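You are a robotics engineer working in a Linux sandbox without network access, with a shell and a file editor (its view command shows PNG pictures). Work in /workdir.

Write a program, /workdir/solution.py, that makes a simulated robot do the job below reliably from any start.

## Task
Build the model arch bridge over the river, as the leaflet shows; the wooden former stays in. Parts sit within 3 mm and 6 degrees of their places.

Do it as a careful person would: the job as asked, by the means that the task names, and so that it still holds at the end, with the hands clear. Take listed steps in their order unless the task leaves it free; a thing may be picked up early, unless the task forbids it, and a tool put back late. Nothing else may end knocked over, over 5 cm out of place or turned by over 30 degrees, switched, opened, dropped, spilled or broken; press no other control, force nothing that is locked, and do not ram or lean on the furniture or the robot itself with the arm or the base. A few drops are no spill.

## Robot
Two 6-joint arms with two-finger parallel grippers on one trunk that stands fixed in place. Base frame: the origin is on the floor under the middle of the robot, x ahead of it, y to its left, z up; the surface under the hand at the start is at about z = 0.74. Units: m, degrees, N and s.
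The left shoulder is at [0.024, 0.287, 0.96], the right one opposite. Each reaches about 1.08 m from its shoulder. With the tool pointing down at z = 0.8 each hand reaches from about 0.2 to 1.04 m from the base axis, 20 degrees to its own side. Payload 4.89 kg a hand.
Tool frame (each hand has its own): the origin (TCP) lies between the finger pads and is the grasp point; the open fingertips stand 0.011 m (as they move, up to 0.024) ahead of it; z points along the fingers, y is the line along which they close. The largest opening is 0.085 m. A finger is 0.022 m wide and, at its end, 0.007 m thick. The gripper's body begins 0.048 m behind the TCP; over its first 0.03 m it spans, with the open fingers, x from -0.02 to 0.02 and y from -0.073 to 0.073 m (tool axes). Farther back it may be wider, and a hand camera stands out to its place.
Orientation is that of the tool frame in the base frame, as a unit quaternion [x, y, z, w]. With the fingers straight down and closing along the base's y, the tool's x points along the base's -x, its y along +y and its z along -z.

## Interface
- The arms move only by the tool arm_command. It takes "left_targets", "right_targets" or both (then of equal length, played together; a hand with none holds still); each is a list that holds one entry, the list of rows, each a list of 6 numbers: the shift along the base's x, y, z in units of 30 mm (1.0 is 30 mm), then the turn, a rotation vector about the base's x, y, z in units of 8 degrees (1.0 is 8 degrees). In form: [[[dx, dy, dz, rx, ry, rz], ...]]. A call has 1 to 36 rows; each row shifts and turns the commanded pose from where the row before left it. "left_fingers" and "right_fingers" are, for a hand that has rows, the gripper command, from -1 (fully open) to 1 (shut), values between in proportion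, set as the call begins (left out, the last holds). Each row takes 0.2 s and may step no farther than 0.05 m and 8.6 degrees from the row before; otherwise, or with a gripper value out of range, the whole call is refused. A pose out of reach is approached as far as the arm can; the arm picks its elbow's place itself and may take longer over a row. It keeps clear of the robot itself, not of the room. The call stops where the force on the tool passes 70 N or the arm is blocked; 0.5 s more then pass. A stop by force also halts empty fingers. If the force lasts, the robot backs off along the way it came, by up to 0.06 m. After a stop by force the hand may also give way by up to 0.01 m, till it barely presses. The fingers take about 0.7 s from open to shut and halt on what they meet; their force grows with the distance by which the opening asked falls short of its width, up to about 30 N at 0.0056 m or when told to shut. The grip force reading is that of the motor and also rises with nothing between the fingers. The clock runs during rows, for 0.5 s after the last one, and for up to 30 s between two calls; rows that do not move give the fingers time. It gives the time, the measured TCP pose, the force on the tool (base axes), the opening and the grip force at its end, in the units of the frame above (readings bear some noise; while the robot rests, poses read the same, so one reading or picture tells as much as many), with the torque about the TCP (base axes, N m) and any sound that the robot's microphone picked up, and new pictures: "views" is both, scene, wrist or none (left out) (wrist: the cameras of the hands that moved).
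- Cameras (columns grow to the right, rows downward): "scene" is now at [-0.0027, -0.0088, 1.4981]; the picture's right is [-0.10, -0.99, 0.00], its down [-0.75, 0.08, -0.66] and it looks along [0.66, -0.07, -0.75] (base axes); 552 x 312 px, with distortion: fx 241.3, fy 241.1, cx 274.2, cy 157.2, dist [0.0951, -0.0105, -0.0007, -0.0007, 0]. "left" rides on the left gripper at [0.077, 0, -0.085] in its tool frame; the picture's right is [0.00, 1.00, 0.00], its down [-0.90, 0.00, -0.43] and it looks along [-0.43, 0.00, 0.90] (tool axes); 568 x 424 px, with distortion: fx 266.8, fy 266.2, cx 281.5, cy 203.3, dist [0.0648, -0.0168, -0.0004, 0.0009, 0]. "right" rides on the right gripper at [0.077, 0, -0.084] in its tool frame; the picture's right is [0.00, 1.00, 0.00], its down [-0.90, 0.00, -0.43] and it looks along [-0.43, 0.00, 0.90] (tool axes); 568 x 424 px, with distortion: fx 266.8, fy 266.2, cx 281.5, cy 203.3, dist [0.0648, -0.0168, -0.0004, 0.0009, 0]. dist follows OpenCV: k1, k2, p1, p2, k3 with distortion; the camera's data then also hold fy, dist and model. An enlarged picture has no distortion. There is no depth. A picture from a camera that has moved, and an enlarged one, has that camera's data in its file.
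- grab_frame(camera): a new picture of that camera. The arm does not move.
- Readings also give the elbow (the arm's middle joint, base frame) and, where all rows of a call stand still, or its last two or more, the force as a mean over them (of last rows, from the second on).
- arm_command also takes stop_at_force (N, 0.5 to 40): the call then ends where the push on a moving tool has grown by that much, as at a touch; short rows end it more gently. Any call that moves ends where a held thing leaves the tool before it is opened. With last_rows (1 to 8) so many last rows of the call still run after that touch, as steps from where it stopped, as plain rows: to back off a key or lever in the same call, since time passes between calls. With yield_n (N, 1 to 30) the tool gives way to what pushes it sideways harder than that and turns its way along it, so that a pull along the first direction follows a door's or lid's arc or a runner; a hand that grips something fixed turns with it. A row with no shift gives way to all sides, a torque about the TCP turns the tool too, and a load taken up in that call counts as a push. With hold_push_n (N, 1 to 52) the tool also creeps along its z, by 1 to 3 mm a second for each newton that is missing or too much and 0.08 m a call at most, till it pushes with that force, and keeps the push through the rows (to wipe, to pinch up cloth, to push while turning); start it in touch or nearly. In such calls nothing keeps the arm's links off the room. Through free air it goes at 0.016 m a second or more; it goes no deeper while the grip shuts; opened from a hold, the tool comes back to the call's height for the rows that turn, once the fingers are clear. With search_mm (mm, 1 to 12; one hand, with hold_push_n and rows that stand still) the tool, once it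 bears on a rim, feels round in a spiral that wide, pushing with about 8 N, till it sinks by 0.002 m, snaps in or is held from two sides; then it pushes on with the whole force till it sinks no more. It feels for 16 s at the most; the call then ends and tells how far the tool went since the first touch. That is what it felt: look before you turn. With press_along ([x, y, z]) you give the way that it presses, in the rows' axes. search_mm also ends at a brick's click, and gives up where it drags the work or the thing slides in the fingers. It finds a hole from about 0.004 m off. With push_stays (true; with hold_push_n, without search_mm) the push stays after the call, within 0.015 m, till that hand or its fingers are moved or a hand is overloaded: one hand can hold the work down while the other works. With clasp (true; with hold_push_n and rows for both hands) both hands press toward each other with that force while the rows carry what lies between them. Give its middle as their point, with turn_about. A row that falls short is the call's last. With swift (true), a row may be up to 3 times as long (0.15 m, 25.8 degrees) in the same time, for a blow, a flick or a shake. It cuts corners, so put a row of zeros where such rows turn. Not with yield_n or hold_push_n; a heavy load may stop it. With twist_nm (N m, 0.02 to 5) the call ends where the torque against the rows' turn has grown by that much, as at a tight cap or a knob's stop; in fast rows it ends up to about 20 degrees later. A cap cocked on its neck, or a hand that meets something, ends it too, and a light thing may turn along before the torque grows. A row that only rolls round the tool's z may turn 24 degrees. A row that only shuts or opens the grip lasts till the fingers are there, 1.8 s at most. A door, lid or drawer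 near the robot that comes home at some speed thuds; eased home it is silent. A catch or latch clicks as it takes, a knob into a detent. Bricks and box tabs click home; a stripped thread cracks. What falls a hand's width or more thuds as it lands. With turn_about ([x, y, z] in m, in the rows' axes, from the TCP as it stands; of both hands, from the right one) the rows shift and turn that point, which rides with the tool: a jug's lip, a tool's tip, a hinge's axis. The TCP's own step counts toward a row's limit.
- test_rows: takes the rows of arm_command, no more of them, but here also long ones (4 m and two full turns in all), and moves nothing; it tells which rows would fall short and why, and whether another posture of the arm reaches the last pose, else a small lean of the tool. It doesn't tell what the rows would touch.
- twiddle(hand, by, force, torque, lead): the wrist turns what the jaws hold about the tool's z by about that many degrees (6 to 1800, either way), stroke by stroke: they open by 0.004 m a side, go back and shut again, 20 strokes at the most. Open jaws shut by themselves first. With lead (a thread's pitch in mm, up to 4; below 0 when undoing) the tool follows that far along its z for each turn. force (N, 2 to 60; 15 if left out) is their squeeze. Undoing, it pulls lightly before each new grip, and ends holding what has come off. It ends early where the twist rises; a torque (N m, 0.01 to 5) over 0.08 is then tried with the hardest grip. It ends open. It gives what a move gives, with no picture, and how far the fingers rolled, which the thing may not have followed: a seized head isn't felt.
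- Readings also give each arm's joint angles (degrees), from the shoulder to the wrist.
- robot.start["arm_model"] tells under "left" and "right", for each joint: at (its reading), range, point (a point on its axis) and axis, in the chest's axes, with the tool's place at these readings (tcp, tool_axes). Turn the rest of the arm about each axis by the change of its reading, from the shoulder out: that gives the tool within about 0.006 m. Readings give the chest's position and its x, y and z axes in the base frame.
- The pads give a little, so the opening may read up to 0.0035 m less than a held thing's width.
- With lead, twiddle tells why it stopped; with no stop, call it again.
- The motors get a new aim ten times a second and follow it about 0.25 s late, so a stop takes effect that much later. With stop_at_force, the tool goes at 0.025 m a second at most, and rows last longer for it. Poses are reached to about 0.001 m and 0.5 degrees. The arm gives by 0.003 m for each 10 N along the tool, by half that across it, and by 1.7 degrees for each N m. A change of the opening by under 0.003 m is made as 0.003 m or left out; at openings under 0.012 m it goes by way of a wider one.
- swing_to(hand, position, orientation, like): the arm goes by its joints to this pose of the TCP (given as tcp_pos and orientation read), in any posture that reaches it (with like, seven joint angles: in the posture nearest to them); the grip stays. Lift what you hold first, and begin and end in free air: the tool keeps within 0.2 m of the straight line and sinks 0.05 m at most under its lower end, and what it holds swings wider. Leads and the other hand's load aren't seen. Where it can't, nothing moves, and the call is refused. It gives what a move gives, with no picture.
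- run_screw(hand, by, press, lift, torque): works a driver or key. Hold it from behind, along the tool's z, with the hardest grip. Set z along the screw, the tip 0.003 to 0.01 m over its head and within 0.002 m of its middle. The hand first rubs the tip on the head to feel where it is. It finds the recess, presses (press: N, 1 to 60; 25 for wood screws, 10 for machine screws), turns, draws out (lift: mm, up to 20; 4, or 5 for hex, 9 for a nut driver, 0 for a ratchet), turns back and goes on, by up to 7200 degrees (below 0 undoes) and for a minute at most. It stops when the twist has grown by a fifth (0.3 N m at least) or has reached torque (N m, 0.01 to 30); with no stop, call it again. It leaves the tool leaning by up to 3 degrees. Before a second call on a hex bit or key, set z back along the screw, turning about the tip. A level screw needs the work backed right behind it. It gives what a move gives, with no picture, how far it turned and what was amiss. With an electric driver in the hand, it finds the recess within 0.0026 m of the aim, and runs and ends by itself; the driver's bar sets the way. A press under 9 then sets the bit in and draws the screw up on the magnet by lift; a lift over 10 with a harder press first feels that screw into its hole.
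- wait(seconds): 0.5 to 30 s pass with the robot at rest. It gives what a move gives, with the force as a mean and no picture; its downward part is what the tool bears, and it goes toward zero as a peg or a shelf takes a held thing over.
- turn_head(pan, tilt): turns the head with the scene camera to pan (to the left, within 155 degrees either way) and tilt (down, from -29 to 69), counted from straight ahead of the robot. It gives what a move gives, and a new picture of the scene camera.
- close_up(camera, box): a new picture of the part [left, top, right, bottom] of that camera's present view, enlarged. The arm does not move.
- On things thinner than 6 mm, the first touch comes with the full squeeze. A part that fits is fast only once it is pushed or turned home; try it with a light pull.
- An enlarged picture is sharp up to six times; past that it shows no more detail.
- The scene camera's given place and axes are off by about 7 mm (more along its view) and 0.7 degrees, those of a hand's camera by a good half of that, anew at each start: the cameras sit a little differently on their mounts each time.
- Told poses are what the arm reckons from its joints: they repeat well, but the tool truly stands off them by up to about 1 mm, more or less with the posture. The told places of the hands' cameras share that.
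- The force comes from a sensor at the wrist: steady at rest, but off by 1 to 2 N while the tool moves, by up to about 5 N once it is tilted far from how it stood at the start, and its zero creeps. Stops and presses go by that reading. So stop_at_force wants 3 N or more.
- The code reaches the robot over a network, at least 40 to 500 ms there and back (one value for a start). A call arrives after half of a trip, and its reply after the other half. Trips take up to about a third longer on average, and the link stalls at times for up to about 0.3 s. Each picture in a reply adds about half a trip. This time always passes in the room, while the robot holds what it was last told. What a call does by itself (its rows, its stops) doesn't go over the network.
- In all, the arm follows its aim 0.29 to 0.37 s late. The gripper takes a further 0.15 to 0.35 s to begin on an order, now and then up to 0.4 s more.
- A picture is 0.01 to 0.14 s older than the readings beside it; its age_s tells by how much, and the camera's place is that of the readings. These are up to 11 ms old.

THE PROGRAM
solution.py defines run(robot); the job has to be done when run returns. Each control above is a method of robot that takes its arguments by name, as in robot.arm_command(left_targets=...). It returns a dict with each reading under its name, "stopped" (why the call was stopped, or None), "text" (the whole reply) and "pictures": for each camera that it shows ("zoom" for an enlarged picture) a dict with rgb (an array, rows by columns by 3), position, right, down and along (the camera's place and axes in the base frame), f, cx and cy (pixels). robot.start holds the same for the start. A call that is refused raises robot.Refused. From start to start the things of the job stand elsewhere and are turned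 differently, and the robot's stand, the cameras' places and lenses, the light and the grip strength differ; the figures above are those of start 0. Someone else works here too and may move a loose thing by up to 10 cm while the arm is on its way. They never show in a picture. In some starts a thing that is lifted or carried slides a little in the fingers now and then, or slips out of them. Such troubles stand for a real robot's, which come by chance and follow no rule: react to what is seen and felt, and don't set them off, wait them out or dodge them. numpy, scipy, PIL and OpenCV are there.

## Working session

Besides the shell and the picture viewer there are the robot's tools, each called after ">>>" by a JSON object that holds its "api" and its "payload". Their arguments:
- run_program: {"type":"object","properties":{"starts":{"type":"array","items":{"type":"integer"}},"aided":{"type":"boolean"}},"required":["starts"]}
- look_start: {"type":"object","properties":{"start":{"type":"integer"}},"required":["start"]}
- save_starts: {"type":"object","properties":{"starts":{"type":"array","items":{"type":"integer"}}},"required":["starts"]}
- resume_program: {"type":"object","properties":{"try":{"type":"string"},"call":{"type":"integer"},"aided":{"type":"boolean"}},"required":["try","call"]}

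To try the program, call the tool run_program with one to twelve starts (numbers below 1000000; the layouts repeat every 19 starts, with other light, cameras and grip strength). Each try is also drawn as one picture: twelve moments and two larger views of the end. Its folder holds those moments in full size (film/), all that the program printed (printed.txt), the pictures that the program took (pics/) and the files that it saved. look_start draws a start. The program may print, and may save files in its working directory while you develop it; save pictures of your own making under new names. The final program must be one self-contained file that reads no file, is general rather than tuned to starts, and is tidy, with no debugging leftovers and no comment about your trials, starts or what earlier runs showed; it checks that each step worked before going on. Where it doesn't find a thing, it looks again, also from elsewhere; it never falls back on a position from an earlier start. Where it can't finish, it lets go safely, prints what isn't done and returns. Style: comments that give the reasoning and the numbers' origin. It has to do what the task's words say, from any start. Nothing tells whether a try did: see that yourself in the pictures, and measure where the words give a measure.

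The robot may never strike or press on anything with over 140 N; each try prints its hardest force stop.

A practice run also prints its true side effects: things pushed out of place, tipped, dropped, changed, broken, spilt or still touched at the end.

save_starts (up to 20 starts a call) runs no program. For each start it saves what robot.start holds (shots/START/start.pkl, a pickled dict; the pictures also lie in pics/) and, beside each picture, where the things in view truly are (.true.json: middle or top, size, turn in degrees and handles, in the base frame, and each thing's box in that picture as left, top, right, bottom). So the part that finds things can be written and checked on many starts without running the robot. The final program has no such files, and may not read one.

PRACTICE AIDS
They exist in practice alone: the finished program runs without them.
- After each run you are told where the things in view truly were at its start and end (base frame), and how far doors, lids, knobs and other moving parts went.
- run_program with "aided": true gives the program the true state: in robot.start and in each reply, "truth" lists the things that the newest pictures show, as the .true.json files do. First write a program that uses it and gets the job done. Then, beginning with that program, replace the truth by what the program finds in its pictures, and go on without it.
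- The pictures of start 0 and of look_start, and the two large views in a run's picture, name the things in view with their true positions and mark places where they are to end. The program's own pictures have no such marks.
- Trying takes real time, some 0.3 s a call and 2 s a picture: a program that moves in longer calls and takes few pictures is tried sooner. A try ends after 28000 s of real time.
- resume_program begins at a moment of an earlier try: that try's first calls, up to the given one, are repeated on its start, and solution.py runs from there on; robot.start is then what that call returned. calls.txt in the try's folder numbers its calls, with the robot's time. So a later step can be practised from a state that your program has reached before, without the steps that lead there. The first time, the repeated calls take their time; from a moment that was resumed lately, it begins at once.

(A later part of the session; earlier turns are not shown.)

```bash
cd /workdir && sed -n 1,420p solution.py
```

```text
"""Build the model arch bridge in the leaflet's order.

The head camera finds the base, the parts and the things round them. The hand
cameras are calibrated on the base and then measure each part on the table, in
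the fingers and in its place. All of this matches solid models to the edges
and colours in enlarged pictures. Grasps and ways are checked against the same
models, and a part is let go only when the arm has felt it at seat height.

Lengths are in mm, angles in degrees, and poses are 4 x 4 matrices.
"""
import functools
import heapq
import itertools
from dataclasses import dataclass, field

import cv2
import numpy as np
from numpy.linalg import inv, norm
from scipy.ndimage import gaussian_filter1d
from scipy.spatial import ConvexHull, KDTree
from scipy.spatial.transform import Rotation

TABLE = 740.0  # the table's height as the task gives it; refined on the base
X, Y, Z = np.eye(3)


# ------------------------------------------------------------------- poses

def pose(position=(0, 0, 0), rotation=np.eye(3)):
    matrix = np.eye(4)
    matrix[:3, :3], matrix[:3, 3] = rotation, position
    return matrix


def shift(x=0.0, y=0.0, z=0.0):
    return pose((x, y, z))


def turn(vector):
    """The turn by a rotation vector in degrees."""
    return pose(rotation=cv2.Rodrigues(np.radians(np.asarray(vector, float)))[0])


def nudge(change):
    """The pose for three shifts and three turns."""
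    return pose(change[:3]) @ turn(change[3:6])


def difference(start, end):
    """The shift and the turn, along the outer axes, from one pose to another."""
    rotation = Rotation.from_matrix(end[:3, :3] @ start[:3, :3].T)
    return np.r_[end[:3, 3] - start[:3, 3], rotation.as_rotvec(degrees=True)]


def apply(matrix, points):
    return np.asarray(points) @ matrix[:3, :3].T + matrix[:3, 3]


def unit(vector):
    return vector / (norm(vector, axis=-1, keepdims=True) + 1e-12)


def angle_between(one, other):
    return np.degrees(np.arccos(np.clip(one @ other, -1, 1)))


def upending(down):
    """The turn that brings the direction `down` to the bottom."""
    return turn(angle_between(down, -Z) * unit(np.cross(down, -Z) + 1e-7 * X))


# ------------------------------------------------------------------ solids

def block(xs, ys, zs):
    return np.array(list(itertools.product(xs, ys, zs)), float)


def prism(profile, width):
    """A profile of (x, z) points, drawn out along y."""
    return np.array([(x, y, z) for x, z in profile for y in (-width / 2, width / 2)])


def mirrored(profile):
    return profile + [(-x, z) for x, z in profile]


def circle(x, y, z, radius, corners=24):
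    angles = np.arange(corners) * 2 * np.pi / corners
    return np.c_[x + radius * np.cos(angles), y + radius * np.sin(angles), np.full(corners, z)]


def lathe(profile):
    """A profile of (radius, z) points, turned about z."""
    return np.vstack([circle(0, 0, z, radius) for radius, z in profile])


def rectangle(xs, ys, z):
    return block(xs, ys, [z])[[0, 1, 3, 2]]


def chamfered(corners, size):
    """A solid with its bottom edges broken."""
    low = corners[:, 2] == 0
    foot = corners[low] - size * np.sign(corners[low])
    return np.vstack([corners[~low], corners[low] + size * Z, foot])


def peg(x, z, length):
    """A square peg of 10 mm that tapers to 6 mm over its last 2 mm."""
    return np.vstack([block((x - 5, x + 5), (-5, 5), (z, z + length - 2)),
                      block((x - 3, x + 3), (-3, 3), [z + length])])


def faces_of(corners):
    """The faces of a convex solid as rows (normal, offset), negative inside."""
    planes = ConvexHull(corners).equations
    return planes[np.unique(planes.round(3), axis=0, return_index=True)[1]]


def outside(solids, points):
    """How far points lie outside the nearest convex solid (too little near corners)."""
    return np.min([(points @ faces[:, :3].T + faces[:, 3]).max(-1) for faces in solids], axis=0)


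def hidden(solids, points, eye):
    """Which points a convex solid screens from the eye; grazing by 0.2 mm doesn't count."""
    screened = np.zeros(len(points), bool)
    for faces in solids:
        height = points @ faces[:, :3].T + faces[:, 3] + 0.2
        rise = (eye - points) @ faces[:, :3].T + 1e-9
        crossing = -height / rise
        screened |= (np.where(rise < 0, crossing, 0).max(1).clip(0)
                     < np.where(rise > 0, crossing, 1).min(1).clip(None, 1))
    return screened


def spaced(start, end, step):
    """Points along a line, half a step clear of its ends."""
    count = max(1, round(norm(end - start) / step))
    return start + (np.arange(count)[:, None] + 0.5) / count * (end - start)


class Shape:
    """A union of convex solids, sampled along its edges and over its faces.

    paint(point, normal) names a spot's material, or None where it has no one
    colour. marks are closed lines on its faces, such as a pocket's rim.
    grips are (closing axis, width, points to grip at), the usual one first.
    alike is the number of turns about z that look the same, 0 for any turn.
    """

    def __init__(self, name, solids, paint, marks=(), grips=(), alike=1):
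        self.name, self.grips, self.alike = name, grips, alike
        self.solids = [faces_of(corners) for corners in solids]
        self.corners = np.vstack(solids)
        self.middle = (self.corners.min(0) + self.corners.max(0)) / 2
        self.radius = norm(self.corners - self.middle, axis=1).max()
        self._sample_edges(solids, marks, step=max(1.2, self.radius / 100))
        self._sample_faces(solids, paint, step=max(3.0, self.radius / 25))
        self.cloud = np.vstack([self.corners, self.edges[::2], self.spots])
        self.core = (self.spots - 3 * self.normals)[outside(self.solids, self.spots - 3 * self.normals) < -2.5]

    def _sample_edges(self, solids, marks, step):
        lines = []
        for corners, faces in zip(solids, self.solids):
            on_face = np.abs(corners @ faces[:, :3].T + faces[:, 3]) < 0.02
            for i, j in itertools.combinations(range(len(faces)), 2):
                ends = corners[on_face[:, i] & on_face[:, j]]
                if len(ends) > 1:
                    order = np.argsort(ends @ np.cross(faces[i, :3], faces[j, :3]))
                    lines.append((ends[order[0]], ends[order[-1]], faces[i, :3], faces[j, :3]))
        for line in marks:
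            normal = unit(np.cross(line[1] - line[0], line[2] - line[1]))
            normal = normal * np.sign(normal @ (line[0] - self.middle))
            lines += [(first, last, normal, normal) for first, last in zip(line, np.roll(line, 1, axis=0))]
        rows = []
        for first, last, left, right in lines:
            # Long edges are sampled more thinly, or they would outvote a thing's ends.
            points = spaced(first, last, step * max(1, norm(last - first) / 30) ** 0.7)
            # Where two solids join flush, one side of their edge has no open face.
            beside = points[:, None] + 0.07 * np.array([left, right]) - 0.02 * np.array([right, left])
            rows += [(point, unit(last - first), left, right)
                     for point in points[outside(self.solids, beside).min(1) > 0.01]]
        self.edges, self.ways, self.left, self.right = np.array(rows).transpose(1, 0, 2)
        # A bend of under 35 degrees shows only where it is part of the outline.
        bend = (self.left * self.right).sum(1)
        self.marked = bend > 0.9999
        self.gentle = (bend > np.cos(np.radians(35))) & ~self.marked

    def _sample_faces(self, solids, paint, step):
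        rows = []
        for corners, faces in zip(solids, self.solids):
            for face in faces:
                rim = corners[np.abs(corners @ face[:3] + face[3]) < 0.02]
                u = unit(np.cross(face[:3], Z if abs(face[2]) < 0.99 else Y))
                v = np.cross(face[:3], u)
                across, up = (spaced(a * (rim @ a).min(), a * (rim @ a).max(), step) for a in (u, v))
                points = (across[:, None] + up).reshape(-1, 3) - face[3] * face[:3]
                points = points[(outside([faces], points) < 0.02)
                                & (outside(self.solids, points + 0.1 * face[:3]) > 0.05)]
                rows += [[point, face[:3]] for point in points]
        self.spots, self.normals = np.array(rows).transpose(1, 0, 2)
        self.materials = [paint(*row) for row in rows]

    def showing(self, sight):
        """Which edge samples face an eye that lies along `sight` from them. Marks blur at under 15 degrees."""
        left, right = ((normals * unit(sight)).sum(-1) > 0.26 * self.marked for normals in (self.left, self.right))
        return np.where(self.gentle, left != right, left | right)


@dataclass(eq=False)
class Thing:
    shape: Shape
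    pose: np.ndarray
    score: float = 0.0

    @property
    def middle(self):
        return apply(self.pose, self.shape.middle)

    @property
    def corners(self):
        return apply(self.pose, self.shape.corners)

    @property
    def cloud(self):
        return apply(self.pose, self.shape.cloud)


def apart(one, other):
    """How far the worst corner of a thing lies from any corner of another of its shape."""
    if one.shape.alike == 0:
        ends = one.shape.middle * [[0], [2]]
        return norm(apply(one.pose, ends) - apply(other.pose, ends), axis=1).max()
    return norm(one.corners[:, None] - other.corners, axis=2).min(1).max()


def overlap(one, other, depth=3):
    """Whether two things would reach deeper into each other than the errors of seeing explain."""
    if norm(one.middle - other.middle) > one.shape.radius + other.shape.radius:
        return False
    return any(outside(a.shape.solids, apply(inv(a.pose) @ b.pose, b.shape.core)).min(initial=1) < 3 - depth
               for a, b in ((one, other), (other, one)))


def touching(one, other):
    """Whether two things touch, give or take the errors of seeing."""
    return outside(one.shape.solids, apply(inv(one.pose), other.cloud)).min() < 6


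def screened(points, eye, things):
    """Which of the points the things hide from an eye."""
    covered, ray = np.zeros(len(points), bool), unit(points.mean(0) - eye)
    spread = norm(np.cross(points - eye, ray), axis=1).max()
    for thing in things:
        if norm(np.cross(thing.middle - eye, ray)) < spread + thing.shape.radius:
            back = inv(thing.pose)
            covered[~covered] = hidden(thing.shape.solids, apply(back, points[~covered]), apply(back, eye))
    return covered


@functools.lru_cache(None)
def rests(shape):
    """The poses in which a shape can lie on a level top, the upright one first."""
    poses = [np.eye(4)]
    for *down, offset in faces_of(shape.corners):
        if down[2] < -0.999 or not (shape.alike or 0 < np.arctan2(down[1], down[0]) < 0.2):
            continue
        rest = upending(np.array(down))
        weight = apply(rest, shape.core.mean(0))
        rest = shift(-weight[0], -weight[1], -offset) @ rest
        corners = apply(rest, shape.corners)
        margin = -ConvexHull(corners[corners[:, 2] < 0.05, :2]).equations[:, 2].max()
        # What tips over at under 5 degrees doesn't stay so after a fall.
        if margin > np.tan(np.radians(5)) * (weight[2] - offset):
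            poses.append(rest)
    return poses


def rest_of(thing):
    """The number of the rest that is nearest to the way a thing lies."""
    up = thing.pose[2, :3]
    if not thing.shape.alike:
        up = np.array([-norm(up[:2]), 0, up[2]])
    return int(np.argmax([rest[2, :3] @ up for rest in rests(thing.shape)]))


def settled(thing, floor):
    """The thing as it comes to lie, in its nearest rest, on a level top at that height."""
    place = thing.pose
    if thing.shape.alike or not rest_of(thing):
        down = -place[:3, :3] @ rests(thing.shape)[rest_of(thing)][2, :3]
        place = pose(thing.middle) @ upending(down) @ shift(*-thing.middle) @ place
    return Thing(thing.shape, shift(z=floor - apply(place, thing.shape.corners)[:, 2].min()) @ place)


# ----------------------------------------------------------------- the kit
# All sizes were measured on the kit with the hand cameras, to about 0.3 mm.
# A part's x runs along the bridge (outward for abutment and spandrel), its y
# across it, and z up from its bottom. The base's y points away from the trees.

def masonry(point, normal):
    """Brick on the sides and the outer end, plain stone elsewhere."""
    wall = abs(normal[1]) > 0.9 and abs(point[1]) > 20 or normal[0] > 0.9 and point[0] > 29
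    return "brick" if wall and point[2] > 4 else "stone"


def voussoir(name, depth, paint):
    """One of the five wedges of the arch, lying on its inner face."""
    return Shape(name, [prism(mirrored([(11.8, 0), (15.6, 17.8)]), depth)], paint, alike=2,
                 grips=[(Y, depth, [(0, 0, 14)]),
                        (Z, 17.8, [(0, y, 8.9) for y in (0, -12, 12)]),
                        (X, 31.2, [(0, y, 15) for y in (0, -12, 12)])])


BASE = Shape(
    "base", [block((-122, 122), (-72, 48), (0, 13.5))],
    lambda p, n: "river" if abs(p[0]) < 42.2 and abs(p[1]) > 18 and n[2] > 0.9 else "grass",
    marks=[rectangle((-44.7, 44.7), (-16.7, 16.7), 13.5),
           rectangle((-42.2, 42.2), (-72, 48), 13.5)]
    + [rectangle((49.2 * side, 110.6 * side), (-22.7, 22.7), 13.5) for side in (-1, 1)]
    + [circle(92 * side, -54, 13.5, 4.75, 12) for side in (-1, 1)])
ABUTMENT = Shape(
    "abutment",
    [chamfered(prism([(-30.2, 0), (30.2, 0), (30.2, 44), (-14.4, 44), (-30.2, 35)], 43.8), 1.3),
     peg(12, 44, 7)], masonry,
    grips=[(Y, 43.6, [(0, 0, 29), (12, 0, 29), (-12, 0, 29), (0, 0, 20)]),
           (X, 60.4, [(0, y, 27) for y in (0, -10, 10)]),
           (Z, 44, [(-5, y, 22) for y in (0, -10, 10)])])
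FORMER = Shape(
    "former",
    [chamfered(prism(mirrored([(44, 0), (44, 8.5)]), 32), 1.3),
     prism(mirrored([(44, 8.5), (49.4, 32.3), (33.6, 49.9), (11.9, 59.6)]), 32)],
    lambda p, n: "wood" if abs(n[1]) < 0.9 or p[2] > 51 or p[2] < 7 else None, alike=2,
    grips=[(Y, 32, [(0, 0, 47), (-20, 0, 45), (20, 0, 45), (0, 0, 30)]),
           (Z, 59.6, [(0, y, 29.8) for y in (0, -6, 6)])])
SEGMENT = voussoir("arch segment", 43.2, lambda p, n: "tile" if n[2] > 0.9 or abs(n[1]) > 0.9 else "stone")
KEYSTONE = voussoir("keystone", 46.1, lambda p, n: "cream")
WEDGES = SEGMENT, KEYSTONE
SPANDREL = Shape(
    "spandrel",
    [prism([(-1.8, 0), (42, 0), (42, 36.5), (-23.2, 36.5), (-23.2, 23.9)], 43.4),
     prism([(-23.2, 23.9), (-23.2, 36.5), (-42, 36.5), (-42, 32.3)], 43.4),
     peg(24, 36.5, 9)], masonry,
    grips=[(Y, 43.4, [(10, 0, 24), (26, 0, 24), (-6, 0, 27), (14, 0, 16)]),
           (Z, 36.5, [(6, y, 18.25) for y in (0, -10, 10)])])
DECK = Shape(
    "deck", [block((-112, 112), (-27.5, 27.5), (0, 11.7))], lambda p, n: "road", alike=2,
    marks=[rectangle((-100.7, 100.7), (15.4 * side, 24.6 * side), 11.7) for side in (-1, 1)]
    + [rectangle((86 * side, 98 * side), (-6, 6), z) for side in (-1, 1) for z in (0, 11.7)],
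    grips=[(Y, 55, [(x, 0, 11.7) for x in (0, -30, 30, -60, 60, -90, 90)]),
           (Z, 11.7, [(x, y, 5.85) for x in (0, -60, 60) for y in (-22, 22)])])
PARAPET = Shape(
    "parapet", [chamfered(block((-100, 100), (-4.25, 4.25), (0, 21.7)), 1)],
    lambda p, n: "brick" if abs(n[1]) > 0.9 and 5 < p[2] < 19.2 else "stone", alike=2,
    marks=[rectangle((-100, 100), (5, 19.2), y)[:, (0, 2, 1)] for y in (-4.25, 4.25)],
    grips=[(Y, 8.5, [(x, 0, 19) for x in (0, -30, 30, -60, 60, -85, 85)]),
           (Z, 22, [(x, 0, 11) for x in (0, -60, 60)])])
TREE = Shape(
    "tree", [lathe([(3.1, 0), (4.2, 1), (4.2, 33)]),
             lathe([(4.2, 33), (13.9, 37.7), (14.9, 62), (10.1, 83.6), (2, 102)])],
    lambda p, n: "bark" if p[2] < 33 else "leaf", alike=0,
    grips=[(Y, 29.8, [(0, 0, 59)]), (Y, 8.4, [(0, 0, 19), (0, 0, 10)])])

# Things that have to stay untouched, measured with the head camera to about 2 mm:
# the trees' stand, the next kit's rack of walls, and the leaflet, which leans back.
STAND = Shape("tree stand", [block((-48, 48), (-16, 16), (0, 13.5))], lambda p, n: "wood",
              marks=[circle(x, 0, 13.5, 4.75, 12) for x in (-30, 30)], alike=2)
RACK = Shape(
    "rack", [block((-86.5, 86.5), (-82, 82), (0, 12))]
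    + [prism(mirrored([(35.5, 12), (35.5, 66), (8, 96)]), 6) + (42.5, y, 0) for y in (-70, 0, 70)]
    + [block((-77, -17), (y - 3, y + 3), (12, 64)) for y in (-70, -23, 23, 70)],
    lambda p, n: "wood" if p[2] <= 12 else "brick" if p[1] < 10 and p[0] > 0 and n[1] > 0.9 else None)
LEAN = turn(X * 30)
LEAFLET = Shape(
    "leaflet", [apply(LEAN, block((-211.5, 211.5), (-3, 0), (0, 305)))],
    lambda p, n: None if n[1] < 0.5 or p[2] > 235 else "white" if min(p[0] % 101, -p[0] % 101) < 5
    else "print" if abs(abs(p[0]) % 101 - 50) < 25 and abs(p[2] % 76.5 - 38) < 9 else None)


def over_base(points, margin):
    """Which points in the base's frame lie over it, with that much added all round."""
    return outside(BASE.solids, points * (1, 1, 0) + BASE.middle * Z) < margin


def arch(angle):
    """A wedge's seat: its inner face lies 56.5 mm from the arch's centre."""
    return shift(z=13.6) @ turn(Y * angle) @ shift(z=56.5)


def either_end(x, z):
    return [shift(x, 0, z), shift(-x, 0, z) @ turn(Z * 180)]


# The leaflet's steps: a part's shape and its seats in the base's frame.
STEPS = [(ABUTMENT, either_end(80, 8)),
         (FORMER, [shift(z=10)]),
         (SEGMENT, [arch(48), arch(-48)]),
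         (SEGMENT, [arch(24), arch(-24)]),
         (KEYSTONE, [arch(0)]),
         (SPANDREL, either_end(68, 52)),
         (DECK, [shift(z=88.4)]),
         (PARAPET, [shift(0, -20, 95.3), shift(0, 20, 95.3)]),
         (TREE, [shift(92, -54, 4), shift(-92, -54, 4)])]


# ---------------------------------------------------------------- pictures

class View:
    """An undistorted picture with its camera's pose (right, down, along)."""

    def __init__(self, rgb, camera, f, centre, screens=()):
        self.rgb, self.camera, self.f = rgb.astype(np.float32), camera, f
        self.centre = np.asarray(centre, float)
        self.screens = list(screens)  # (solids, pose) of the gripper in front of the lens

    @property
    def eye(self):
        return self.camera[:3, 3]
```

```bash
cd /workdir && sed -n 1150,1560p solution.py
```

```text
                for roll, short in itertools.product(rolls, shorts):
                    back = shift(z=11 - fingertip(width))
                    square, tool = spot @ back, spot @ turn(X * roll) @ back
                    lift = shift(z=max(0, table + 2.5 - gripper(width).lowest(tool)))
                    square, tool = (lift @ each @ shift(z=-short) for each in (square, tool))
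                    share = cover(thing, square, width)
                    if share > 0.15:
                        cost = (10 * rank + 1.5 * ((points.index(point) + 1) // 2) + abs(roll) + short ** 2 / 7
                                + 10 * max(0, 0.4 - share) + lean_cost(tool) + 15 * abs(closing[2]) * (not shape.alike))
                        found.append(Grasp(tool, inv(square) @ thing.pose, width, float(cost)))
    return found


def finger_room(side, tool, width, points, lift):
    """(cost, opening) for going down to a tool pose or up from it; None if it's too tight."""
    postures = [Posture(side, each) for each in (tool, raised(tool, lift))]
    stretch, spin = np.max([(posture.stretch, abs(posture.spin)) for posture in postures], axis=0)
    # Some of the arm's range is kept for corrections.
    if stretch > STRETCH - 2 or spin > SPIN_LIMIT - 4 or room_at(side, tool, width, points) < 1.2:
        return None
    options = []
    for extra, cost in ((14, 0), (9, 1.5), (6, 4)):
        room = min(room_at(side, raised(tool, height), width + extra, points) for height in (0, 14, 30, lift))
        if room > 1.5:
            options.append((cost + 2.5 * max(0, 7 - room), width + extra))
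        if room > 7:
            break
    # Making up for a part that has turned by 2.5 degrees takes 14 mm more of the arm's reach.
    stretched = (max(0, stretch - 780) / 9) ** 2
    return (min(options)[0] + stretched, min(options)[1]) if options else None


def lift_over(thing, grasp):
    """How far over a grasp the fingers stand 12 mm clear of the thing's top."""
    return max(30, thing.corners[:, 2].max() + 12 - gripper(grasp.width).lowest(grasp.tool))


def pick_room(thing, others):
    """A function that gives finger_room for a side and a grasp of the thing."""
    points, own = cloud_of(others, thing.middle), thing.cloud

    @functools.lru_cache(None)
    def room(side, grasp):
        if grasp.tool is None:
            return 0, grasp.width
        if Posture(side, grasp.tool).possible and gripper(grasp.width + 9).room(grasp.tool, own) > 2:
            return finger_room(side, grasp.tool, grasp.width, points, lift_over(thing, grasp))
        return None

    return room


def moves(thing, options, goals, others, table, sides):
    """The carries that take a thing to a goal by one of the grasps, the cheapest first.

    goals are (cost, pose) and sides are (cost, side).
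    """
    places = [(cost, goal, place) for cost, goal in goals for place in alike(thing.shape, goal)]
    if not places or not options:
        return
    puts = np.array([place for *_, place in places]) @ inv([grasp.grip for grasp in options])[:, None]
    costs = (lean_cost(puts) + np.where(abs(puts[..., 2, 1]) < 0.3, 0, np.inf)
             + np.add.outer([grasp.cost for grasp in options], [cost for cost, *_ in places]))
    costs = costs[..., None] + [cost for cost, _ in sides]
    order = np.argsort(costs, axis=None)[:np.isfinite(costs).sum()]
    room_to_pick, ready = pick_room(thing, others), []
    clouds = functools.lru_cache(None)(lambda *point: cloud_of(others, point))

    @functools.lru_cache(None)
    def room_to_put(side, width, point, put):
        put = np.reshape(put, (4, 4))
        room = gripper(width).lowest(put) > table + 2 and finger_room(side, put, width, clouds(*point), HOVER + 25)
        if not room:
            return None
        blind = screened(point + 12 * Z[None], (put @ LENS)[:3, 3] + HOVER * Z, others)[0]
        return room[0] + 6 * blind, room[1]  # the hand's camera should see the seat

    for which, where, hand in zip(*np.unravel_index(order, costs.shape)):
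        cost, grasp, put = costs[which, where, hand], options[which], puts[which, where]
        goal, side = places[where][1], sides[hand][1]
        while ready and ready[0].cost <= cost:
            yield heapq.heappop(ready)
        pick = room_to_pick(side, grasp)
        leave = pick and room_to_put(side, grasp.width, tuple(goal[:3, 3]), tuple(put.round(3).flat))
        if leave:
            heapq.heappush(ready, Move(cost + pick[0] + leave[0], side, thing, grasp, pick[1], goal, put, leave[1]))
    yield from sorted(ready)


@functools.lru_cache(None)
def turns_needed(shape):
    """For each rest, how many carries it takes one hand to stand the shape up.

    A carry turns it about the line between the pads, by 104 degrees at the most.
    """
    downs = [-rest[2, :3] for rest in rests(shape)]
    turns = [0] + [np.inf] * (len(downs) - 1)
    for _, (i, one), (j, other) in itertools.product(range(4), enumerate(downs), enumerate(downs)):
        if angle_between(one, other) < 104 and any(
                abs(axis @ one) < 0.6 and abs(axis @ other) < 0.25 for axis, *_ in shape.grips):
            turns[i] = min(turns[i], turns[j] + 1)
    return turns


def landing(thing, rest):
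    """How to set a thing down for a rest. What is over 90 degrees is left to its weight."""
    now, then = thing.pose[2, :3], rest[2, :3]
    short = np.clip(angle_between(now, then) - 90, 0, 14) if thing.shape.alike else 0
    place = rest @ turn(short * unit(np.cross(now, then)))
    return shift(z=-apply(place, thing.shape.corners)[:, 2].min()) @ place


def handovers(thing, others, table, meeting):
    """The ways for one hand to pick a thing up and pass it to the other, the cheapest first.

    Gives (side, grasp, opening, the thing's pose as they meet, the other hand's grasp).
    """
    takes = [grasp for grasp in grasps(Thing(thing.shape, shift(z=table)), table) if grasp.cost < 8]
    room_to_pick, points = pick_room(thing, others), cloud_of(others)
    pairs = [(give, take) for give in grasps(thing, table) for take in takes
             if 75 < angle_between(give.grip[2, :3], take.grip[2, :3]) < 125]
    for give, take in sorted(pairs, key=lambda pair: pair[0].cost + pair[1].cost):
        for side in (1, -1) if thing.middle[1] > 0 else (-1, 1):
            pick = room_to_pick(side, give)
            if not pick or gripper(take.width + 20).room(
                    inv(take.grip), apply(inv(give.grip), gripper(give.width + 20).shape.cloud)) < 20:
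                continue
            # Each hand comes down from its own side.
            one, other = give.grip[2, :3], take.grip[2, :3]
            across, up = side * unit(other - one), -unit(one + other)
            place = pose(rotation=np.array([np.cross(across, up), across, up]))
            corners = apply(place, thing.shape.corners)
            place = shift(*meeting - np.r_[corners.mean(0)[:2], corners[:, 2].min()]) @ place
            for height in (60, 90, 130):
                there = shift(z=height) @ place
                if all(room_at(hand, there @ inv(grasp.grip) @ shift(z=-back), grasp.width + 20, points) > 20
                       and gripper(grasp.width + 20).lowest(there @ inv(grasp.grip)) > table + 20
                       for hand, grasp in ((side, give), (-side, take)) for back in (0, 80)) and not any(
                           overlap(Thing(thing.shape, shift(z=-25) @ there), other) for other in others):
                    yield side, give, pick[1], there, take
                    break


@functools.lru_cache(None)
def shut_hands():
    """Poses of the shut hand with its fingertips at the origin, the upright ones first."""
    tools = []
    for tilt, heading in itertools.product((0, 15, 30, -15, -30, 45, -45), range(0, 360, 30)):
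        tool = turn(Z * heading) @ turn(Y * (180 + tilt))
        tips = apply(tool, gripper(0).corners)
        tools.append(shift(*-tips[tips[:, 2] < tips[:, 2].min() + 0.1].mean(0)) @ tool)
    return tools


def can_sweep(side, tool, slide, points):
    """Whether the shut hand has room to come down to a pose, slide from there and rise."""
    return all(room_at(side, shift(*offset) @ tool, 0, points) > 4.5
               for offset in (0 * Z, 45 * Z, slide / 2, slide, slide + 45 * Z))


def free_slides(thing, points):
    """The slides, every 30 degrees from its length, that take a thing no closer to the points than it is."""
    lengthwise = unit(max(thing.pose[:2, 0], thing.pose[:2, 2], key=norm))

    def gap(slide):
        return outside(thing.shape.solids, apply(inv(thing.pose), points - slide)).min(initial=8)

    for heading in range(0, 360, 30):
        slides = np.outer((10, 20, 30, 45, 60, 80, 100), turn(Z * heading)[:3, :2] @ lengthwise)
        yield from itertools.takewhile(lambda slide: gap(slide) > gap(0) - 1, slides)


def drags(thing, others, table):
    """The ways to slide a thing under the shut fingertips to where it can be picked up.

    Gives (cost, side, the tool as it touches, the slide, the thing's pose after it).
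    """
    tops = apply(thing.pose, thing.shape.spots[thing.shape.normals @ thing.pose[2, :3] > 0.93])
    if not len(tops):
        return
    floor, points = max(table, thing.corners[:, 2].min()), cloud_of(others)
    flat = settled(thing, floor)  # a thing that leans slips off its prop
    options = sorted((grasp for grasp in grasps(flat, table) if grasp.cost < 12), key=lambda grasp: grasp.cost)
    # Near a wall, a tip's edge will do.
    tools = shut_hands() + [tool @ shift(x=x) for tool in shut_hands()[:12] for x in (-8, 8)]
    for slide in free_slides(flat, points[(floor + 3 < points[:, 2]) & (points[:, 2] < tops[:, 2].max() + 5)]):
        # Drawn from its middle, or from a point ahead of it, a thing doesn't turn.
        misses = [norm((tops - thing.middle - lead * unit(slide))[:, :2], axis=1) for lead in (0, 40, 80)]
        touches = [tops[miss.argmin()] for miss in misses if miss is misses[0] or miss.min() < 5]
        room = pick_room(Thing(thing.shape, shift(*slide) @ flat.pose), others)
        picks = ((grasp.cost, room(side, Grasp(shift(*slide) @ grasp.tool, grasp.grip, grasp.width)))
                 for grasp in options for side in (1, -1))
        pick = next((cost + free[0] for cost, free in picks if free), None)
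        usable = ((side, shift(*touch) @ tool) for tool in tools for touch in touches for side in (1, -1)
                  if can_sweep(side, shift(*touch) @ tool, slide, points))
        choice = pick is not None and next(usable, None)
        if choice:
            yield pick + norm(slide) / 30, *choice, slide, shift(*slide) @ flat.pose


def pushes(thing, others, table):
    """The ways to shove a thing with the shut fingertips, first those that leave it most in the open.

    Gives (side, the tool as it stands behind the thing, the tool's slide).
    """
    points, own, floor = cloud_of(others), thing.cloud, max(table, thing.corners[:, 2].min())
    nearest = KDTree(points)

    def crowding(slide):
        return (50 - nearest.query(own[::5] + slide)[0]).clip(0).mean() + norm(slide) / 15

    # The last 10 mm of a free slide are kept in hand, since a shoved thing may turn or tip.
    slides = [slide - 10 * unit(slide) for slide in free_slides(thing, points[points[:, 2] > floor + 3])]
    for slide in sorted((slide for slide in slides if norm(slide) > 15), key=crowding):
        way, tips = unit(slide), []
        # Low down and in line with its middle, a thing is least likely to tip or turn.
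        for height, aside in sorted(itertools.product((4, 10, 17, 25, 33, 42), (0, -12, 12, -30, 30, -70, 70)),
                                    key=lambda spot: spot[0] + abs(spot[1])):
            tip = np.r_[thing.middle[:2], floor + height] + aside * np.cross(Z, way)
            ahead = own[(abs((own - tip) @ np.cross(Z, way)) < 8) & (own[:, 2] > tip[2] + 4)]
            if len(ahead):  # the shut fingers are 28 mm thick, and start 6 mm clear
                tips.append(tip + way * (((ahead - tip) @ way).min() - 20))
        for tool, tip, side in itertools.product(shut_hands(), tips, (1, -1)):
            tool = shift(*tip) @ tool
            if can_sweep(side, tool, 0 * way, own) and can_sweep(side, tool, slide + 9 * way, points):
                yield side, tool, slide + 9 * way
                break


# -------------------------------------------------------------------- ways

def way_between(side, start, end, opening, things, table, held=None, rise=(0, 0), floor=0):
    """The lowest free way as a list of tool poses, or None.

    It goes straight up by rise[0] at least, then across, no lower than `floor`
    where the arm reaches that high, and straight down by rise[1] at least.
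    `held` is a thing with its pose in the tool's frame.
    """
    points = cloud_of(things)
    hand = gripper(opening)

    def free(tool, margin):
        lowest = min(hand.lowest(tool), (apply(tool, held.corners)[:, 2].min() if held else np.inf))
        near = points[points[:, 2] > lowest - margin]
        if lowest < table + margin or room_at(side, tool, opening, near) < margin:
            return False
        if held:
            local = apply(inv(tool @ held.pose), near)
            local = local[norm(local - held.shape.middle, axis=1) < held.shape.radius + margin]
            return outside(held.shape.solids, local).min(initial=margin) >= margin
        return True

    def lifted(tool, least, level):
        height = max(least, level - tool[2, 3])
        while height > 0 and not Posture(side, shift(z=height) @ tool).possible:
            height = max(0, height - 5)
        return shift(z=height) @ tool

    lowest = max(floor, min(start[2, 3] + rise[0], end[2, 3] + rise[1]))
    middle = (start[:3, 3] + end[:3, 3]) / 2
    detours = [None, *middle + block((-200, -100, 0, 100), (-200, -100, 0, 100, 200), [0])]
    costs = [0] + [50 + norm(detour - middle) / 2 for detour in detours[1:]]
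    for base in (thing for thing in things if held and thing.shape is BASE):
        # What slips onto the model knocks parts out and is hard to get at, so each mm over it costs.
        detours += [end[:3, 3] + offset for offset in circle(0, 0, 0, 90, 8)]
        costs += [50] * 8
        source, goal = (apply(tool, held.middle) for tool in (start, end))
        for number, detour in enumerate(detours):
            corner = goal if detour is None else detour + goal - end[:3, 3]
            track = np.vstack([spaced(source, corner, 10), spaced(corner, goal, 10)])
            costs[number] += 10 * over_base(apply(inv(base.pose), track), 25).sum()
    options = [(height + cost + 20 * halt, height, number, halt) for height in range(0, 201, 20)
               for number, cost in enumerate(costs) for halt in (False, True)[:1 + bool(number)]]
    for margin in (15, 8, 4):
        for _, height, number, halt in sorted(options):
            first, last = lifted(start, rise[0], lowest + height), lifted(end, rise[1], lowest + height)
            corners = [first, last]
            if number:
                # The hand turns at the detour's corner, or half on either side of it.
                spot = np.r_[detours[number][:2], lowest + height]
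                halfway = between(side, first, last)
                turns = (first, last) if halt else (halfway[len(halfway) // 2],)
                corners[1:1] = [pose(spot, tool[:3, :3]) for tool in turns]
            if all(free(tool, margin) for tool in corners) and all(
                    free(tool, margin) for a, b in zip(corners, corners[1:])
                    for tool in between(side, a, b, 20, 10)[::-1]):
                return corners + [end]
    return None


# --------------------------------------------------------------- the robot

class Trouble(Exception):
    """A step didn't work. The message says what was seen or felt, `site` where things may have moved."""

    def __init__(self, message, site=None):
        super().__init__(message)
        self.site = site


def camera_pose(picture):
    axes = Rotation.from_matrix(np.c_[picture["right"], picture["down"], picture["along"]])
    return pose(1000 * np.asarray(picture["position"]), axes.as_matrix())


class Camera:
    """Takes enlarged pictures, which are sharper than plain ones and free of distortion."""

    def __init__(self, robot, name):
        self.robot, self.name, self.plain = robot, name, robot.start["pictures"][name]
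        self.mount = np.eye(4)  # from the told pose to the true one
        self.grey = None

    def told(self, picture=None):
        return camera_pose(self.plain)

    def look(self, points, detail=0.0, screens=()):
        """A view of the points, from as many pictures as `detail` pixels per mm take."""
        local = apply(inv(self.told() @ self.mount), points)
        flat = (local[:, :2] / local[:, 2:].clip(20)).clip(-1.3, 1.3)
        squared = (flat ** 2).sum(1, keepdims=True)
        k1, k2 = self.plain["dist"][:2]
        pixels = flat * (1 + k1 * squared + k2 * squared ** 2) * self.plain["f"] + (self.plain["cx"], self.plain["cy"])
        size = np.array(self.plain["rgb"].shape[1::-1])
        low, high = np.clip([pixels.min(0), pixels.max(0)], 0, size - 1)
        counts = np.ceil((high - low) / size * detail * local[:, 2].mean() / self.plain["f"]).clip(1)
        half = np.maximum((high - low) / counts / 2 + 3, size / 12)  # six times is the most that helps
        views = []
        for tile in np.ndindex(*counts.astype(int)):
            middle = low + (np.add(tile, 0.5)) * (high - low) / counts
            box = np.clip([middle - half, middle + half], 0, size - 1).round().astype(int)
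            picture = self.robot.close_up(camera=self.name, box=box.ravel().tolist())["pictures"]["zoom"]
            views.append(View(picture["rgb"], self.told(picture) @ self.mount, picture["f"],
                              (picture["cx"], picture["cy"]), screens))
        return stitched(views)


class Head(Camera):
    def face(self, pan, tilt):
        self.plain = self.robot.turn_head(pan=pan, tilt=tilt)["pictures"]["scene"]


class Hand(Camera):
    """One arm with its gripper and its camera."""

    def __init__(self, robot, name, side):
        super().__init__(robot, name)
        self.side, self.reply = side, robot.start
        self.offset = np.zeros(3)  # of the true tool from the told one
        self.aim = self.tool  # rows add up on the commanded pose, so it is tracked here
        self.held = None       # a thing, with its pose in the tool's frame
        self.width = 0.0       # the opening at which the fingers shut on it
        self.empty = 0.0       # the opening under which it is gone
        self.came_from = None  # the last corner of the hand's last way
        self.home = pose((400, 580 * side, 1080), np.diag([-1.0, 1, -1]))  # out of the head's view

    @property
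    def tool(self):
        return pose(1000 * np.array(self.reply[self.name + "_tcp_pos"]) + self.offset,
                    Rotation.from_quat(self.reply[self.name + "_orientation"]).as_matrix())

    @property
    def opening(self):
        return 1000 * self.reply[self.name + "_opening"]

    @property
    def force(self):
        return np.array(self.reply[self.name + "_wrist_force"])

    @property
    def parked(self):
        return norm(self.tool[:3, 3] - self.home[:3, 3]) < 20

    @property
    def load(self):
        """The held thing, with its pose in the room."""
        return Thing(self.held.shape, self.tool @ self.held.pose)

    @property
    def screens(self):
        """Hand and arm, as they hide things from other cameras."""
        return [(gripper(self.opening).solids, self.tool), (Posture(self.side, self.tool).solids, np.eye(4))]

    def told(self, picture=None):
        # A picture's axes are told more finely than the tool's, but its place fits the TCP worse.
        lens = self.tool @ LENS
        return pose(lens[:3, 3], camera_pose(picture)[:3, :3]) if picture else lens

    def look(self, points, detail=0.0):
        fingers_and_palm = gripper(self.opening).solids[:5]
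        return super().look(points, detail, [(fingers_and_palm, self.tool)])

    def play(self, poses, **options):
        """Pass through the poses, one each 0.2 s. Returns why the arm stopped early, or None."""
        rows = []
        for start, end in zip([self.aim] + poses, poses):
            row = difference(start, end) / (30, 30, 30, 8, 8, 8)
            parts = int(max(norm(row[:3]), norm(row[3:])) / 1.05) + 1  # a row may turn 8.6 degrees
            rows += [(row / parts).tolist()] * parts
        for first in range(0, len(rows), 36):
            try:
                self.reply = self.robot.arm_command(**{self.name + "_targets": [rows[first:first + 36]]}, **options)
            except self.robot.Refused as refusal:
                raise Trouble(f"the {self.name} arm refused: {refusal}") from refusal
            self.aim, stopped = self.tool, self.reply["stopped"]
            if self.held and self.opening < self.empty:
                lost, self.held = self.load, None
                raise Trouble(f"the {lost.shape.name} is no longer in the fingers", lost.middle)
            if stopped:
                return stopped
        self.aim = poses[-1]
```

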